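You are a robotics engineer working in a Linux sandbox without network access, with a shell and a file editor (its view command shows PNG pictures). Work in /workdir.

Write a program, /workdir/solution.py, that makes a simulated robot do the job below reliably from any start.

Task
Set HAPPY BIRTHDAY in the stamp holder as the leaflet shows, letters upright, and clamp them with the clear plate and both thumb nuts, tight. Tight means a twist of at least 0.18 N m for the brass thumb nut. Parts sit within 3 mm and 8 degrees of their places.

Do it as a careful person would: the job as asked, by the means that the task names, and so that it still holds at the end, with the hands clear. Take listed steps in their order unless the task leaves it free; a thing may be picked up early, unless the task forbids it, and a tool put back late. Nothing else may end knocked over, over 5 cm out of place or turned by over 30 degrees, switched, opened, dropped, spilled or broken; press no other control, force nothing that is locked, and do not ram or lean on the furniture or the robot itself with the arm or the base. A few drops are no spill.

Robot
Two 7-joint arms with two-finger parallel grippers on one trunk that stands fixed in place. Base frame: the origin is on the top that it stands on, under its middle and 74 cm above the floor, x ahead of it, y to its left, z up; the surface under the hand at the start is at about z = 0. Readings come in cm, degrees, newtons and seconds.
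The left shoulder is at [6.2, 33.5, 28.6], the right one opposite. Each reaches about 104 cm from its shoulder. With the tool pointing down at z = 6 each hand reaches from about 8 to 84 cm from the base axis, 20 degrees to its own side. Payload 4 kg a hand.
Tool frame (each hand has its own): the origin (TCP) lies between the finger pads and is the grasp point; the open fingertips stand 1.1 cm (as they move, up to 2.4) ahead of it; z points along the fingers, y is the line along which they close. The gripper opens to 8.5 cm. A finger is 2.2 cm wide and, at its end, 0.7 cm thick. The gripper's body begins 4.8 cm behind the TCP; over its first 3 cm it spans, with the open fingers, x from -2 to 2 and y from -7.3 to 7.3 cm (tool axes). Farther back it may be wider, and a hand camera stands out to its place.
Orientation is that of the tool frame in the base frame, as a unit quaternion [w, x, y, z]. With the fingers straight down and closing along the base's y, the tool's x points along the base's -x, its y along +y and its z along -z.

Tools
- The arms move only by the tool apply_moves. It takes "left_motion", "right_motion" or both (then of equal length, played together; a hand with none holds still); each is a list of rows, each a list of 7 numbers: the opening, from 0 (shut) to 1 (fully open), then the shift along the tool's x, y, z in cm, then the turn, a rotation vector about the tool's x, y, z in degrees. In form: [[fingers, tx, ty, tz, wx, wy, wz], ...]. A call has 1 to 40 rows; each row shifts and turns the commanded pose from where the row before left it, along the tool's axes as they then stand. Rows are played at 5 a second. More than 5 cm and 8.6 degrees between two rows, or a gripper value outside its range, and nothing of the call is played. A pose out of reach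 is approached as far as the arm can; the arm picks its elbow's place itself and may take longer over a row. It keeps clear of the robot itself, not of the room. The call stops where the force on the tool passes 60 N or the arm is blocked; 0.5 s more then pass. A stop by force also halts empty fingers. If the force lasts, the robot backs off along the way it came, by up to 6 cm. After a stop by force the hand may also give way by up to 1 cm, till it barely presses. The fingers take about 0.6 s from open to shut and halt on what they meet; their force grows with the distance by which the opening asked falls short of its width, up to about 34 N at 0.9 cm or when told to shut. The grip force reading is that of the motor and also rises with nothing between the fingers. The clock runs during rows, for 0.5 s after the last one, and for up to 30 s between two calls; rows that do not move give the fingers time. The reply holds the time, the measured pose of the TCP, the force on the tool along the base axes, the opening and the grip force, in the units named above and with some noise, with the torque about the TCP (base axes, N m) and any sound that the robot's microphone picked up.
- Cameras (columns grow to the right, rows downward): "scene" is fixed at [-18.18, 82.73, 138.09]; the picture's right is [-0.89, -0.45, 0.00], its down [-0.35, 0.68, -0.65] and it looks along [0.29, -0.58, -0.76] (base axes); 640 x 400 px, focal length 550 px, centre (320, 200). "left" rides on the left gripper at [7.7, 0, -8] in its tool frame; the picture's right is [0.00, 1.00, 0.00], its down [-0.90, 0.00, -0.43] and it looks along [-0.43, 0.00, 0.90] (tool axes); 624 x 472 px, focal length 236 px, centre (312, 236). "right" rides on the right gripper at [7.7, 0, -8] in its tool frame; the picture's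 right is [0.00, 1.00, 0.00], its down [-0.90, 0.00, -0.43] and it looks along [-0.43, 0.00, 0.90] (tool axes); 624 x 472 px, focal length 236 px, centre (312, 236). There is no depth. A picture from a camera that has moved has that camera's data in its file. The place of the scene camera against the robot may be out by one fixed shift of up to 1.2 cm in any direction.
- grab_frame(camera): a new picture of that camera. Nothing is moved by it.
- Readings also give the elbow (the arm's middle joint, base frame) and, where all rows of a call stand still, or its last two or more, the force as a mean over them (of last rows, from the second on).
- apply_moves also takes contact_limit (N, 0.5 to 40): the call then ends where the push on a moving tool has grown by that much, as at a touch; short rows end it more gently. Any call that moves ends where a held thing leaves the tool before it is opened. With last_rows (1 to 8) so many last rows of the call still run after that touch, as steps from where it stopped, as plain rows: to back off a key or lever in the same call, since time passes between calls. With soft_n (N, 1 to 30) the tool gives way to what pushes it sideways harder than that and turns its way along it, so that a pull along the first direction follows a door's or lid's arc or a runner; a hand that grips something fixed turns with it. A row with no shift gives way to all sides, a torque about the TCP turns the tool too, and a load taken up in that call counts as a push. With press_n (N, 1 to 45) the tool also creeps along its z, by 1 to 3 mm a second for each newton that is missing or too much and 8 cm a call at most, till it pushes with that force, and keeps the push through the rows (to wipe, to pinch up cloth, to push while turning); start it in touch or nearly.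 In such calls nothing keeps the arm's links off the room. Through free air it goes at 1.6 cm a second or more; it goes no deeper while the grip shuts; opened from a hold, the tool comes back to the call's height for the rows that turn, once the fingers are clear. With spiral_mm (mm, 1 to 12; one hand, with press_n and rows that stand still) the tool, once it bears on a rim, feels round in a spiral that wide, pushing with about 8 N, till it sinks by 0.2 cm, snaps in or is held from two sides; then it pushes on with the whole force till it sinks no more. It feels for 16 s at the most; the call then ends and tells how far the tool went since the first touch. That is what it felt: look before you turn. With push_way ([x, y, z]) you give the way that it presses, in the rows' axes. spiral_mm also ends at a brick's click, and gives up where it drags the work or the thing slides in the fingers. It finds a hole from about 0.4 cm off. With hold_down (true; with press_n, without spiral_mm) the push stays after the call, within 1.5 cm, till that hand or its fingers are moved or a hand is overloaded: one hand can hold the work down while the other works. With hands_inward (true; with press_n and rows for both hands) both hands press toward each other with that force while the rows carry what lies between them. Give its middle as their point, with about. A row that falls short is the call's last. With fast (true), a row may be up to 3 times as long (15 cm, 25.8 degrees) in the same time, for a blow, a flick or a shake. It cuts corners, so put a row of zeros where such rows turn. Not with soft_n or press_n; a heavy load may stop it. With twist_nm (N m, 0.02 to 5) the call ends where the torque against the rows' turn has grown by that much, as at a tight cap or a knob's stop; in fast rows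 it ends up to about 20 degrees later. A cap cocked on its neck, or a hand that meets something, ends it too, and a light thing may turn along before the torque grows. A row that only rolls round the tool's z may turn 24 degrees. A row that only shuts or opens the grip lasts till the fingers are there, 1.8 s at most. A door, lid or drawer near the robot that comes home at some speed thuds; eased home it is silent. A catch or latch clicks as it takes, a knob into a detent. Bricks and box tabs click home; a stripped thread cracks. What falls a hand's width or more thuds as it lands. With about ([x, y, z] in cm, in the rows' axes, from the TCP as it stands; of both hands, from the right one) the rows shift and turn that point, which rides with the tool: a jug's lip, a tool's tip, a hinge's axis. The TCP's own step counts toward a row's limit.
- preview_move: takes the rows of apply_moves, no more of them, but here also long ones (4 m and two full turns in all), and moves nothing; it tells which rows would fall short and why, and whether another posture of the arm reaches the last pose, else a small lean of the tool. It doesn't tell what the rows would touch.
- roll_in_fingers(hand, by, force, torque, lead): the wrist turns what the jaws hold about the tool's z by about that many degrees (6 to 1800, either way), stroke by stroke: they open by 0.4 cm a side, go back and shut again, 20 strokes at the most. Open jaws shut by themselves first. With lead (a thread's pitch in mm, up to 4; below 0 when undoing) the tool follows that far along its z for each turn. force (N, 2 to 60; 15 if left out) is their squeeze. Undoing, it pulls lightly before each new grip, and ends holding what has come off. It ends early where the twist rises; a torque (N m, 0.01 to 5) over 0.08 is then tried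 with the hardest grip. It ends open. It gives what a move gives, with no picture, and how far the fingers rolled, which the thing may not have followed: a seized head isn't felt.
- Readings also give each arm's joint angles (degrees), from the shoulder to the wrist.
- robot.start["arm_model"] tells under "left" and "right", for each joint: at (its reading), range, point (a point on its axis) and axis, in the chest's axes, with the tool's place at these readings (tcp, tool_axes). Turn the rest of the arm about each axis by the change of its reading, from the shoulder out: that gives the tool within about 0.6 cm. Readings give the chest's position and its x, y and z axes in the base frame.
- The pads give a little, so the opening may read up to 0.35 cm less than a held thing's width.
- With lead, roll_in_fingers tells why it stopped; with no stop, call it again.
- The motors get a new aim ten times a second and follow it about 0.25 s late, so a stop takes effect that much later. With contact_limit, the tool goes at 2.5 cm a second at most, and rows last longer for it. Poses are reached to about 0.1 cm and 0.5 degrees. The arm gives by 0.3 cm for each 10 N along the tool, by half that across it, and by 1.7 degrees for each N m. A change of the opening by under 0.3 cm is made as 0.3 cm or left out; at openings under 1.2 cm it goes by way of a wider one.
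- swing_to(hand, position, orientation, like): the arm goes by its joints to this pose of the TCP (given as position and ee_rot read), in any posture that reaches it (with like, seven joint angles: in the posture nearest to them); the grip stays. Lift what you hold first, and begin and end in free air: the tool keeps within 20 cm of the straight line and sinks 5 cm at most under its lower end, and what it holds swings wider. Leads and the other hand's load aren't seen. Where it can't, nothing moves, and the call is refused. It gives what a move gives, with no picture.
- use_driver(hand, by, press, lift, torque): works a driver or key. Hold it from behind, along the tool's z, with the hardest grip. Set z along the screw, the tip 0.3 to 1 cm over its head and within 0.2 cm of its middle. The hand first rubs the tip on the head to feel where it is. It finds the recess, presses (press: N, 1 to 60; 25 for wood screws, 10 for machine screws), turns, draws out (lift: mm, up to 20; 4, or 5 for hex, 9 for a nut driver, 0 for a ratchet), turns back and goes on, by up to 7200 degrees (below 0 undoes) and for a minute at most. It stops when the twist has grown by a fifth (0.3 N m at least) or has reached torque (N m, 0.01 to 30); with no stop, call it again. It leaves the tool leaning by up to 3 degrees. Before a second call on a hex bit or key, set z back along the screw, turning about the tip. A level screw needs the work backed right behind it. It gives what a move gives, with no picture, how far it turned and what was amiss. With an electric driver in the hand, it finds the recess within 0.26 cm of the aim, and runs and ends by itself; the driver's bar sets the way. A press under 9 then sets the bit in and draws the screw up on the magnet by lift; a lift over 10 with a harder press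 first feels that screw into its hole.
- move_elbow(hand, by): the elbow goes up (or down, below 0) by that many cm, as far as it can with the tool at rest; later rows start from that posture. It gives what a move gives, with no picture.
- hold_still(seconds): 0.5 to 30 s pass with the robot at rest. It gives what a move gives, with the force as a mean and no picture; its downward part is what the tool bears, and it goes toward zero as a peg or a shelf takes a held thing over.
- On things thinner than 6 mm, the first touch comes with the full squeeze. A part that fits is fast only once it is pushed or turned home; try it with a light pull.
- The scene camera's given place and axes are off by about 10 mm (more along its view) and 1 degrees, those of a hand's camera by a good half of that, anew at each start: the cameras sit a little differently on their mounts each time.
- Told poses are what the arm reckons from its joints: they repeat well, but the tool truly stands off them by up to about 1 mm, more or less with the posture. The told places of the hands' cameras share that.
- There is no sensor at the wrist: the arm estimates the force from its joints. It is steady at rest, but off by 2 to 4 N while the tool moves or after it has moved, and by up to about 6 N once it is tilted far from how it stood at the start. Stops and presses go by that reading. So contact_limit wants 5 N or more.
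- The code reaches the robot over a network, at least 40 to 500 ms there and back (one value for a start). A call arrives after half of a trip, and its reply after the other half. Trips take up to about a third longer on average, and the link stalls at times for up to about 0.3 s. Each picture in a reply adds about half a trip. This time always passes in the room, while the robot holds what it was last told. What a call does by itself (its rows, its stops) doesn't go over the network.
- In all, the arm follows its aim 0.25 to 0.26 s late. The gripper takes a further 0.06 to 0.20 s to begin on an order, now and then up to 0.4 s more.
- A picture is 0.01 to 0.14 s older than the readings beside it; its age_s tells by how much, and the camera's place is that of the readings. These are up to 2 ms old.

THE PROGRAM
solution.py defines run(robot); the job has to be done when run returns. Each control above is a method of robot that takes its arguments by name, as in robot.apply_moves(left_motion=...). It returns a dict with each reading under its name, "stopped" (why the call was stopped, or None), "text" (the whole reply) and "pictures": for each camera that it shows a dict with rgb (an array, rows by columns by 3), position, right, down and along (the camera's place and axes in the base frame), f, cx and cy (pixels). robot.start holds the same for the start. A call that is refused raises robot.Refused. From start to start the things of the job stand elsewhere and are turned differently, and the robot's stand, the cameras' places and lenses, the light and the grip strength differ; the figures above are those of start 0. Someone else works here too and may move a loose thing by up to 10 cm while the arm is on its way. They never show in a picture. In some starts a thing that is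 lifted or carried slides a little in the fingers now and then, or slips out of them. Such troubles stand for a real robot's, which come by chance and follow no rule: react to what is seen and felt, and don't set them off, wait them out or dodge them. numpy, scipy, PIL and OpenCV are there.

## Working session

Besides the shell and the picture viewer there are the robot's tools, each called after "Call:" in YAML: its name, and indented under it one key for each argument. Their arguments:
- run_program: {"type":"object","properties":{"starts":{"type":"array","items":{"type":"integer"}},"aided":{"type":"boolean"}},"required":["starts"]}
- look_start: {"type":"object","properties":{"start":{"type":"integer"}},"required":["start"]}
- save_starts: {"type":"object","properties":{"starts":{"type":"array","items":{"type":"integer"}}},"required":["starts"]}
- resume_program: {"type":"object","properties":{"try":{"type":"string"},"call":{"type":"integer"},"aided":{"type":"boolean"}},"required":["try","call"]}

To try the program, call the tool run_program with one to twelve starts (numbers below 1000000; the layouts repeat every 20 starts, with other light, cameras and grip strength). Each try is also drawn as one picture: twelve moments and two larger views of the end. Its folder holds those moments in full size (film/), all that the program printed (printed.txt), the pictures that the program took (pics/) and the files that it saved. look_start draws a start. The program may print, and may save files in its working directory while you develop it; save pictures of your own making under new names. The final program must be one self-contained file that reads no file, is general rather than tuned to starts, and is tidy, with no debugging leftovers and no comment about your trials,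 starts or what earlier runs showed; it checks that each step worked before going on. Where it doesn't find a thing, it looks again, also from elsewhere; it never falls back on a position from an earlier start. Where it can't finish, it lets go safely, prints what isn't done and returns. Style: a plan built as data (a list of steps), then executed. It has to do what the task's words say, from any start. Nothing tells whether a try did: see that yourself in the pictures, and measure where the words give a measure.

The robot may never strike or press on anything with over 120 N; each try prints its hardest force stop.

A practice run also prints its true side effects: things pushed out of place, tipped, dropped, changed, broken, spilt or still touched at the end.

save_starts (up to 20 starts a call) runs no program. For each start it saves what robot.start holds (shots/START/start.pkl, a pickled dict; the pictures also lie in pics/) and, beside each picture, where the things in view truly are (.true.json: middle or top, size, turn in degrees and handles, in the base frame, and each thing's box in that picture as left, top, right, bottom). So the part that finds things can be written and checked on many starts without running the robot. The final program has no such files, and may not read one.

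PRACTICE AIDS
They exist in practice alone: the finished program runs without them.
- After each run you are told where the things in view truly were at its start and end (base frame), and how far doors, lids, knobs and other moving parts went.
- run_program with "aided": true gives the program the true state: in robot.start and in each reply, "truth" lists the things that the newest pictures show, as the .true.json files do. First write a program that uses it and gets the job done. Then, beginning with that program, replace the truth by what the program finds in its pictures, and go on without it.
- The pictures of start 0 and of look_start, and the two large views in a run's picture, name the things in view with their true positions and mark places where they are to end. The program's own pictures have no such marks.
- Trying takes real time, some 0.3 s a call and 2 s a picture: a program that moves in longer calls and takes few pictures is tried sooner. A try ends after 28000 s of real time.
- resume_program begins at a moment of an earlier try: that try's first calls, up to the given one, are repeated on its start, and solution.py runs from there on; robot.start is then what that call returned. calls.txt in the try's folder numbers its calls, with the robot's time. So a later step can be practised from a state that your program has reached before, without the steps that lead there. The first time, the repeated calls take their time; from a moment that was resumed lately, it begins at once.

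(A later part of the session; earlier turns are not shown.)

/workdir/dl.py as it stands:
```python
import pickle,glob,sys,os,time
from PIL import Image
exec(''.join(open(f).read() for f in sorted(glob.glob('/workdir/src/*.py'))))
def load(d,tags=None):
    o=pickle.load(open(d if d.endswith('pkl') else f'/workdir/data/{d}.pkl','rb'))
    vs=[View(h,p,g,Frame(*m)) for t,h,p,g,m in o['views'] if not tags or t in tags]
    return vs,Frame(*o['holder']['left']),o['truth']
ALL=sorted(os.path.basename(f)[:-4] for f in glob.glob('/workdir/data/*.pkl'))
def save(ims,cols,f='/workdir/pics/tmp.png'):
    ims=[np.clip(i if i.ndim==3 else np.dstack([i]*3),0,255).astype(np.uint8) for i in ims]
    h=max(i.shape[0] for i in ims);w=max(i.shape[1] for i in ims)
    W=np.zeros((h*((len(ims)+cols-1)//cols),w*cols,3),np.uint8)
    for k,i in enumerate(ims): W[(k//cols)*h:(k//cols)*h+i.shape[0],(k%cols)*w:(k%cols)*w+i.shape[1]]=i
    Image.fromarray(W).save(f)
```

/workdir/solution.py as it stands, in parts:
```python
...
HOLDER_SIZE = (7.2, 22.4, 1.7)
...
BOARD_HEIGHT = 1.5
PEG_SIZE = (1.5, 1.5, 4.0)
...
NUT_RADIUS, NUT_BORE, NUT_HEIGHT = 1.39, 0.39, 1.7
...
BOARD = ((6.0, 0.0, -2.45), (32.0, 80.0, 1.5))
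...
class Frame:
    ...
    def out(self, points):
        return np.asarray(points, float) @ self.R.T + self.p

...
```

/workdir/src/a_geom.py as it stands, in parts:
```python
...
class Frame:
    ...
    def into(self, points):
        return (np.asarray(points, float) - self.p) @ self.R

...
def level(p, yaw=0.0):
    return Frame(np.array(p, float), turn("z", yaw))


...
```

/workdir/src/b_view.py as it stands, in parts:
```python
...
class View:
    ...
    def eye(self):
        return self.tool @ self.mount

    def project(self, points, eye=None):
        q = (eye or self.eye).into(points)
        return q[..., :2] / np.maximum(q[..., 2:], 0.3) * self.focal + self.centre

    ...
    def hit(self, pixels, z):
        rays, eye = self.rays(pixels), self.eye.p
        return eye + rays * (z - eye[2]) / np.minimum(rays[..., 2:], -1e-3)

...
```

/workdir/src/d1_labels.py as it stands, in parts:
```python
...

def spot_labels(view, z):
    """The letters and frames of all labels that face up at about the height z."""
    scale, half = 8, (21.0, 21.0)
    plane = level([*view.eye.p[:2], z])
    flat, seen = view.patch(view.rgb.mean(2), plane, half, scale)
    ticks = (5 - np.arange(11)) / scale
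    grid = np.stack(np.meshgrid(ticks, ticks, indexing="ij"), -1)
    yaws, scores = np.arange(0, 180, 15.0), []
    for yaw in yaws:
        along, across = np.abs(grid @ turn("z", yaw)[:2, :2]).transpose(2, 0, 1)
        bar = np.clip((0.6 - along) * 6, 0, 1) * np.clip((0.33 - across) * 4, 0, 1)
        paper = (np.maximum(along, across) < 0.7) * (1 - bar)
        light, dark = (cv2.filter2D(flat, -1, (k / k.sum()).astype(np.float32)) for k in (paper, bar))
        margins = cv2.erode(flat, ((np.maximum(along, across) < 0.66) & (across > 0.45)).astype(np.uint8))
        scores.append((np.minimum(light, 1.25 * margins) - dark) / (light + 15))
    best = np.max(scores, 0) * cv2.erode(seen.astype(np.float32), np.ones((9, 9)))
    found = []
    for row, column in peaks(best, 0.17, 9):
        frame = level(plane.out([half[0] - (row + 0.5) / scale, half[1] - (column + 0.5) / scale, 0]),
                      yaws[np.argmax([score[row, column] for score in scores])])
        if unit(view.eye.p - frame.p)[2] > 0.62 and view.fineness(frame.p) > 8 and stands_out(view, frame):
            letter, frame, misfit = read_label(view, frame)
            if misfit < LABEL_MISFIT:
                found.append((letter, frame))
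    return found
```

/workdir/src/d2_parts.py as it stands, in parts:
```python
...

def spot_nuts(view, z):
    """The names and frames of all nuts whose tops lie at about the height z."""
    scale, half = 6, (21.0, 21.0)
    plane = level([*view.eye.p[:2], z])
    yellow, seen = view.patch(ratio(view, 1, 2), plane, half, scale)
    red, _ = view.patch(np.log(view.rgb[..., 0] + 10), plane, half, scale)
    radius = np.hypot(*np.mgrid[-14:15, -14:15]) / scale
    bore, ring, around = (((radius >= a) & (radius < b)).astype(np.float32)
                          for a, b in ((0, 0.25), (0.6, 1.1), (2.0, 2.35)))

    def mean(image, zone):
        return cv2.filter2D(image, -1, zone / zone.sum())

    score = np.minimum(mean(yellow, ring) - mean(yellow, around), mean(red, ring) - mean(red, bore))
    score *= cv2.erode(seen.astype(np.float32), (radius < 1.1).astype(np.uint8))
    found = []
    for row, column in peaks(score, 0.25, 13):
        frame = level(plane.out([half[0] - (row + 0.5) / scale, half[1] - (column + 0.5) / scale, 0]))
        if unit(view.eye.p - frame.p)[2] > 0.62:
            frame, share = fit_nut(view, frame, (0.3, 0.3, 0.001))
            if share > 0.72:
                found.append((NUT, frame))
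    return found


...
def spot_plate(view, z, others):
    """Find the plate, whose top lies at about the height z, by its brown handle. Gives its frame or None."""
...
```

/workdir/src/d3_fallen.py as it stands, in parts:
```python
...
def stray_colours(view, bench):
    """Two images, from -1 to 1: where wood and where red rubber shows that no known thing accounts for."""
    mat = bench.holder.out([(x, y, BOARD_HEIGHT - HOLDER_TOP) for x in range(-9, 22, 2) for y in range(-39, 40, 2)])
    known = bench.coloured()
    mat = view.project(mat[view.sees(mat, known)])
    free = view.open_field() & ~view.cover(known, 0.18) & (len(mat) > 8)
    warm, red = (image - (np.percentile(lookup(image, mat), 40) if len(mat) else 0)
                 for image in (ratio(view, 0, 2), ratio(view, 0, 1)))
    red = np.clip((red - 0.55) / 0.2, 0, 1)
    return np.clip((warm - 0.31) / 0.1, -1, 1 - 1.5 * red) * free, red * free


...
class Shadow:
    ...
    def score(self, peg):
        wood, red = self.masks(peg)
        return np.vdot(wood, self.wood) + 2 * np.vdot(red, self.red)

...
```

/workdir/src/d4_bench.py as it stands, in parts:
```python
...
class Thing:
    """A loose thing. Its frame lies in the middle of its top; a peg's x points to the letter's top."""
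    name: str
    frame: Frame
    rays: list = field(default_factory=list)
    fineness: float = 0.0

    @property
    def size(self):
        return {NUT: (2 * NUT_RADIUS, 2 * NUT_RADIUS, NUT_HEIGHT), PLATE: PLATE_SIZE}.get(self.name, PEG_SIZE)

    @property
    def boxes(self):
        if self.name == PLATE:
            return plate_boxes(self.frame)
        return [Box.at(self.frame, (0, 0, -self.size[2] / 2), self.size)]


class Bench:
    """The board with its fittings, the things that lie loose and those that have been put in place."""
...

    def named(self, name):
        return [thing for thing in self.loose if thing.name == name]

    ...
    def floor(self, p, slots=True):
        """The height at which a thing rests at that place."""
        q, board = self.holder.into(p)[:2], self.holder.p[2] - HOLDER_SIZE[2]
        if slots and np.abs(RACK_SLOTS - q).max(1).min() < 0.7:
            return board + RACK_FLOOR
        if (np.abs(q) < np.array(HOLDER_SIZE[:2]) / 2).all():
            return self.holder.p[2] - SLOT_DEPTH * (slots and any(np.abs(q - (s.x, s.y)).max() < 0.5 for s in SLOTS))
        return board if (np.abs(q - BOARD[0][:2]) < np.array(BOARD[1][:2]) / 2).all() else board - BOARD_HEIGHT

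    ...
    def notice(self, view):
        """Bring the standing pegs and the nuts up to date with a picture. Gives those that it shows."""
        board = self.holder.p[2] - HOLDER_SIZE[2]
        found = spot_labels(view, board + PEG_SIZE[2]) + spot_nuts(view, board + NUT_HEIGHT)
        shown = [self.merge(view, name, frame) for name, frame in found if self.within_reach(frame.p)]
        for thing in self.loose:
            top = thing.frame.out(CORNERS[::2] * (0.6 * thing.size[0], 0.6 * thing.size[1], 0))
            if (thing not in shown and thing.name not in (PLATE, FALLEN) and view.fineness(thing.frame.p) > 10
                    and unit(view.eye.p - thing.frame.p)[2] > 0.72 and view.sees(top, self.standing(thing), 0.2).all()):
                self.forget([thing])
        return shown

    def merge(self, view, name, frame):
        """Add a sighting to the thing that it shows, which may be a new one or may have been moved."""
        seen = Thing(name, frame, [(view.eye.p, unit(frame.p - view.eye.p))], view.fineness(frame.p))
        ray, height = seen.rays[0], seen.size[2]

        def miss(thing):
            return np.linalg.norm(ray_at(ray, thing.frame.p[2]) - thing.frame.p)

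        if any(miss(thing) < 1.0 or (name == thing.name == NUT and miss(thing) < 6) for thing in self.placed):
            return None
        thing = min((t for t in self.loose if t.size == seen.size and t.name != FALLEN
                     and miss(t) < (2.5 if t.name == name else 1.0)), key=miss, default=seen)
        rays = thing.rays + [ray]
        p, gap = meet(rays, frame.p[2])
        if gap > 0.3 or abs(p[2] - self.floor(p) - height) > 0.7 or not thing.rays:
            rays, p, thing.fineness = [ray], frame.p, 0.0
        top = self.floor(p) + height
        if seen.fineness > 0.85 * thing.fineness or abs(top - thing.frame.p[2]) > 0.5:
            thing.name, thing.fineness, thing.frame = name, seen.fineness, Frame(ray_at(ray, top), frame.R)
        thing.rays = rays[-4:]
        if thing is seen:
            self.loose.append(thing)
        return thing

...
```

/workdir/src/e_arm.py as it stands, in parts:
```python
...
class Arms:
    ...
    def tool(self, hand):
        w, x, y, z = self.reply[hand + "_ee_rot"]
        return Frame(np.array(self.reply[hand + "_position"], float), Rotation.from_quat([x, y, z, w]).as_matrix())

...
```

```bash
cd /workdir && python3 - <<'E'
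s=open('src/d1_labels.py').read()
s=s.replace('''def spot_labels(view, z):
    """The letters and frames of all labels that face up at about the height z."""
    scale, half = 8, (21.0, 21.0)
    plane = level([*view.eye.p[:2], z])''','''def spot_labels(view, bench):
    """The letters and frames of the labels of all standing pegs."""
    scale, half = 8, (21.0, 21.0)
    plane = level([*view.eye.p[:2], bench.board + PEG_SIZE[2]])''')
s=s.replace('''        frame = level(plane.out([half[0] - (row + 0.5) / scale, half[1] - (column + 0.5) / scale, 0]),
                      yaws[np.argmax([score[row, column] for score in scores])])
''','''        p = plane.out([half[0] - (row + 0.5) / scale, half[1] - (column + 0.5) / scale, 0])
        frame = level(view.hit(view.project(p), bench.floor(p) + PEG_SIZE[2]),
                      yaws[np.argmax([score[row, column] for score in scores])])
''')
open('src/d1_labels.py','w').write(s)
s=open('src/d2_parts.py').read()
s=s.replace('''def spot_nuts(view, z):
    """The names and frames of all nuts whose tops lie at about the height z."""
    scale, half = 6, (21.0, 21.0)
    plane = level([*view.eye.p[:2], z])''','''def spot_nuts(view, bench):
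    """The names and frames of all nuts that lie flat."""
    scale, half = 6, (21.0, 21.0)
    plane = level([*view.eye.p[:2], bench.board + NUT_HEIGHT])''')
s=s.replace('''        frame = level(plane.out([half[0] - (row + 0.5) / scale, half[1] - (column + 0.5) / scale, 0]))
''','''        p = plane.out([half[0] - (row + 0.5) / scale, half[1] - (column + 0.5) / scale, 0])
        frame = level(view.hit(view.project(p), bench.floor(p, slots=False) + NUT_HEIGHT))
''')
open('src/d2_parts.py','w').write(s)
s=open('src/d3_fallen.py').read()
s=s.replace("red = np.clip((red - 0.55) / 0.2, 0, 1)","red = np.clip((red - 0.35 * warm - 0.2) / 0.1, 0, 1)")
open('src/d3_fallen.py','w').write(s)
s=open('src/d4_bench.py').read()
s=s.replace('''    def named(self''','''    @property
    def board(self):
        return self.holder.p[2] - HOLDER_SIZE[2]

    def named(self''')
s=s.replace("q, board = self.holder.into(p)[:2], self.holder.p[2] - HOLDER_SIZE[2]","q = self.holder.into(p)[:2]").replace("return board + RACK_FLOOR","return self.board + RACK_FLOOR")
s=s.replace("return board if (np.abs(q - BOARD[0][:2]) < np.array(BOARD[1][:2]) / 2).all() else board - BOARD_HEIGHT","return self.board - BOARD_HEIGHT * (np.abs(q - BOARD[0][:2]) > np.array(BOARD[1][:2]) / 2).any()")
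s=s.replace('''        board = self.holder.p[2] - HOLDER_SIZE[2]
        found = spot_labels(view, board + PEG_SIZE[2]) + spot_nuts(view, board + NUT_HEIGHT)''','''        found = spot_labels(view, self) + spot_nuts(view, self)''')
s=s.replace('''        board = self.holder.p[2] - HOLDER_SIZE[2]
        frame = spot_plate(view, board + PLATE_REST, others)''','''        frame = spot_plate(view, self.board + PLATE_REST, others)''')
s=s.replace("        top = self.floor(p) + height\n","        top = self.floor(p, slots=name != NUT) + height\n")
open('src/d4_bench.py','w').write(s)
E
python3 t_bench.py 010_start0 010_start5 010_start9 010_start11 009_start1 010_start6 2>/dev/null; cat > t_dbg.py <<'E'
from dl import *
vs,holder,truth=load('010_start9',('survey',)); B=Bench(holder)
for v in vs[5:]:
    S=B.notice(v); print(v.tool.p.round(),[(t.name,t.frame.p.round(1).tolist()) for t in B.loose if t.frame.p[1]<-20],len(S))
E
python3 t_dbg.py 2>/dev/null
```

```text
010_start0 10 1.7 0.4 AABDEHHKNPPRTYY 2 1 cands [[24.0, 18.0, -2.0]]
   fallen [51.32 11.01  1.41] az -180 tilt 119 roll -2 | letter i peg [51.0, 11.1, 1.3] -1.0 65
010_start5 10 1.6 0.2 AABDEHHIKNPPRTYY 2 1 cands []
010_start9 10 1.6 0.5 AABDEHIKNPRTYY 2 1 cands [[4.0, -27.0, 0.0]]
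   fallen [ 26.16 -29.57   2.85] az 81 tilt 80 roll -5 | letter h peg [26.2, -29.4, 3.5] -90.0 0
010_start11 5 0.9 0.3 ADEHIRTY 1 1 cands [[5.0, 13.0, -1.0]]
   fallen [26.41 11.55  2.25] az -23 tilt 90 roll 0 | letter p peg [26.4, 11.6, 2.3] -171.0 90
009_start1 10 1.7 0.6 ABDEHHIKNPRTYY 2 1 cands [[4.0, -46.0, -2.0], [24.0, -17.0, -1.0]]
   fallen [ 26.94 -52.85   0.75] az -133 tilt 90 roll 0 | letter p peg [26.9, -52.7, 0.8] 137.0 90
   fallen [ 45.68 -23.6    2.38] az -3 tilt 64 roll 7 | letter a peg [45.8, -23.5, 2.5] 2.0 54
010_start6 10 1.9 0.4 AABDEHHIKNPPRTY 2 1 cands [[4.0, 31.0, -0.0]]
   fallen [31.47 34.35  2.3 ] az 102 tilt 90 roll 0 | letter y peg [31.5, 34.4, 2.3] -169.0 90
[34. -6. 17.] [] 4
[ 34. -15.  17.] [('K', [29.5, -23.8, 5.6]), ('nut', [33.6, -22.2, 3.1])] 7
[ 34. -24.  17.] [('K', [29.5, -23.7, 5.6]), ('nut', [33.5, -22.2, 3.1]), ('H', [26.2, -29.6, 5.4])] 6
[ 34. -27.  17.] [('K', [29.4, -23.7, 5.6]), ('nut', [33.5, -22.2, 3.1]), ('H', [26.2, -29.6, 5.4]), ('N', [22.5, -33.0, 5.6])] 6
[ 34. -27.  17.] [('K', [29.4, -23.7, 5.6]), ('nut', [33.5, -22.2, 3.1]), ('N', [22.5, -33.0, 5.6])] 5
```

```bash
cd /workdir && grep -h -i -E "roll|spiral|twist|touch|stopped" runs/00[567]_start0/printed.txt | cut -c1-420 | tail -22; sed -n 1,200p runs/007_start0/solution.py | tail -32
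```

```text
left go [28.9 -7.   6. ] at [28.85 -7.05  6.36] err 0.37 0.30 stop stopped in row 13 (left hand): the force on the tool changed by as much as was asked; the commanded pose now lies on the row's line, as far along as the tool got F [1.4, -2.1, 2.1] gap 1.47 pics [] t 35.4
in dp [0. 0. 0.] dr [0. 0. 0.] F [1.4, -2.1, 2.1] gap 1.47 33.7 t 35.4 stopped in row 13 (left hand): the force on the tool changed by as much as was asked; the commanded pose now lies on the row's line, as far along as the tool got
stopped in row 13 (left hand): the force on the tool changed by as much as was asked; the commanded pose now lies on the row's line, as far along as the tool got
    spiral [28.83, -6.92, 6.33] [1.5, -1.1, 3.3] 89.3 stopped in row 3 (left hand): it sank and bears again, or is held from two sides; the commanded pose is now the measured one |stopped in row 3 (left hand): it sank and bears again, or is held from two sides; the commanded pose is now the measured one
    spiral [28.94, -6.89, 6.3] [-0.2, -3.1, 1.3] 102.9 stopped in row 3 (left hand): it sank and bears again, or is held from two sides; the commanded pose is now the measured one |stopped in row 3 (left hand): it sank and bears again, or is held from two sides; the commanded pose is now the measured one
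left go [27.   2.8  9. ] at [27.03  2.78  9.62] err 0.62 0.20 stop stopped in row 13 (left hand): the force on the tool changed by as much as was asked; the commanded pose now lies on the row's line, as far along as the tool got F [0.9, -0.4, 1.7] gap 2.79 pics [] t 38.1
[26.97, 2.81, 9.41] [-0.002, -0.001, 1.0, 0.004] [22.8, 35.6, -45.9, 117.0, 37.4, 43.5, 87.9] 4.16 [0.5, 0.17, 0.0] 98.2 |fingers rolled: 720.0|strokes: 6
dict_keys(['stopped', 'text', 't', 'left_position', 'left_ee_rot', 'left_ft_force', 'left_mean force', 'left_moment', 'left_finger_gap', 'left_gripper_force', 'left_joint angles', 'left_elbow', 'right_position', 'right_ee_rot', 'right_ft_force', 'right_mean force', 'right_moment', 'right_finger_gap', 'right_gripper_force', 'right_joint angles', 'right_elbow', 'chest position', 'chest axes', 'fingers rolled', 'strokes
[27.04, 2.77, 9.2] [0.003, 0.767, 0.641, 0.003] [11.3, 50.2, -70.9, 117.4, 58.6, 59.1, 167.4] 4.24 [0.13, 0.41, 0.05] 159.1 |fingers rolled: 820.0|strokes: 6
[27.02, 2.79, 9.12] [0.008, -0.227, 0.974, -0.004] [26.2, 33.7, -41.0, 118.4, 35.8, 40.1, 62.9] 4.12 [0.17, 0.08, 0.0] 224.3 |fingers rolled: 644.0|strokes: 6|stopped: the twist at the wrist rose to the torque asked for
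[27.02, 2.79, 9.11] [0.007, -0.22, 0.975, -0.002] [25.9, 33.9, -41.4, 118.2, 35.9, 40.4, 63.8] 3.93 [0.17, -0.06, -0.04] 235.9 |fingers rolled: 1.0|strokes: 2|stopped: the twist at the wrist rose to the torque asked for
[27.01, 2.78, 9.1] [0.006, -0.219, 0.976, -0.001] [25.9, 34.0, -41.5, 118.1, 35.8, 40.5, 64.0] 3.93 [0.1, 0.45, -0.13] 247.4 |fingers rolled: 0.0|strokes: 2|stopped: the twist at the wrist rose to the torque asked for
        cam=np.array(cam,float); a=np.array(target)-cam; a/=np.linalg.norm(a)
        d=np.array(up,float); d-=a*(d@a); d/=np.linalg.norm(d)
        r=np.cross(d,a)
        Ct=np.array([[0,1,0],[-.9026,0,-.4305],[-.4305,0,.9026]]).T
        R=np.c_[r,d,a]@Ct.T
        R=Rot.from_matrix(R).as_matrix()
        s.go(h,cam-R@np.array([7.7,0,-8]),R)
        return s.snap(h,name)
def tail(r): return r['text'].split('1.0]]')[-1][:500].replace('\n','|')
def T(b,k):
    t=[t for t in b.r.grab_frame(camera='left').get('truth',[]) if k in t['name']]
    return [(u['centre'],u['tilt'],u['yaw'],u['foot_top_z']) for u in t]
def run(robot):
    b=B(robot); h='left'
    b.go('right',[35,-50,30],Rz(60)@DOWN)
    print(b.last['right_joint angles'],b.last['right_elbow'])
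    b.last=robot.move_elbow(hand='right',by=20); print(b.last['right_joint angles'],b.last['right_elbow'],b.last['t'],tail(b.last))
    R=Rz(90)@DOWN
    b.go(h,[38.5,-7,12],R,g=.45); b.snap(h,'q0')
    b.go(h,[38.5,-7,5.8],step=1); b.go(h,[38.5,-7,5.8],g=0); b.snap(h,'q1')
    b.go(h,[38.5,-7,13],step=2); b.snap(h,'q2')
    b.go(h,[27,-7,13],step=2); b.go(h,[27,-7,11.6],step=1); b.snap(h,'q3'); print(T(b,'plate'))
    b.go(h,[27,-7,6.5],step=.25,contact_limit=7); print(T(b,'plate'))
    b.go(h,b.cmd[h][0],g=.45); b.go(h,[27,-7,16]); print(T(b,'plate'))
    R=Rz(0)@DOWN
    b.go(h,[46.8,-5.3,14],R,g=.5); b.go(h,[46.8,-5.3,4.25],step=1.5); b.snap(h,'q4'); b.go(h,[46.8,-5.3,4.25],g=0)
    b.go(h,[46.8,-5.3,14]); b.go(h,[27,2.8,14]); b.go(h,[27,2.8,11]); b.snap(h,'q5')
    b.go(h,[27,2.8,9],step=.15,contact_limit=6); print(T(b,'nut')); b.snap(h,'q6')
    for i in range(5):
        b.last=robot.roll_in_fingers(hand=h,by=720 if i==0 else 1800,lead=1.25,torque=0.3)
        print(b.last['left_position'],b.last['left_ee_rot'],b.last['left_joint angles'],b.last['left_finger_gap'],b.last['left_moment'],b.last['t'],tail(b.last)); print(T(b,'nut'))
        if i==0: print(b.last.keys())
```

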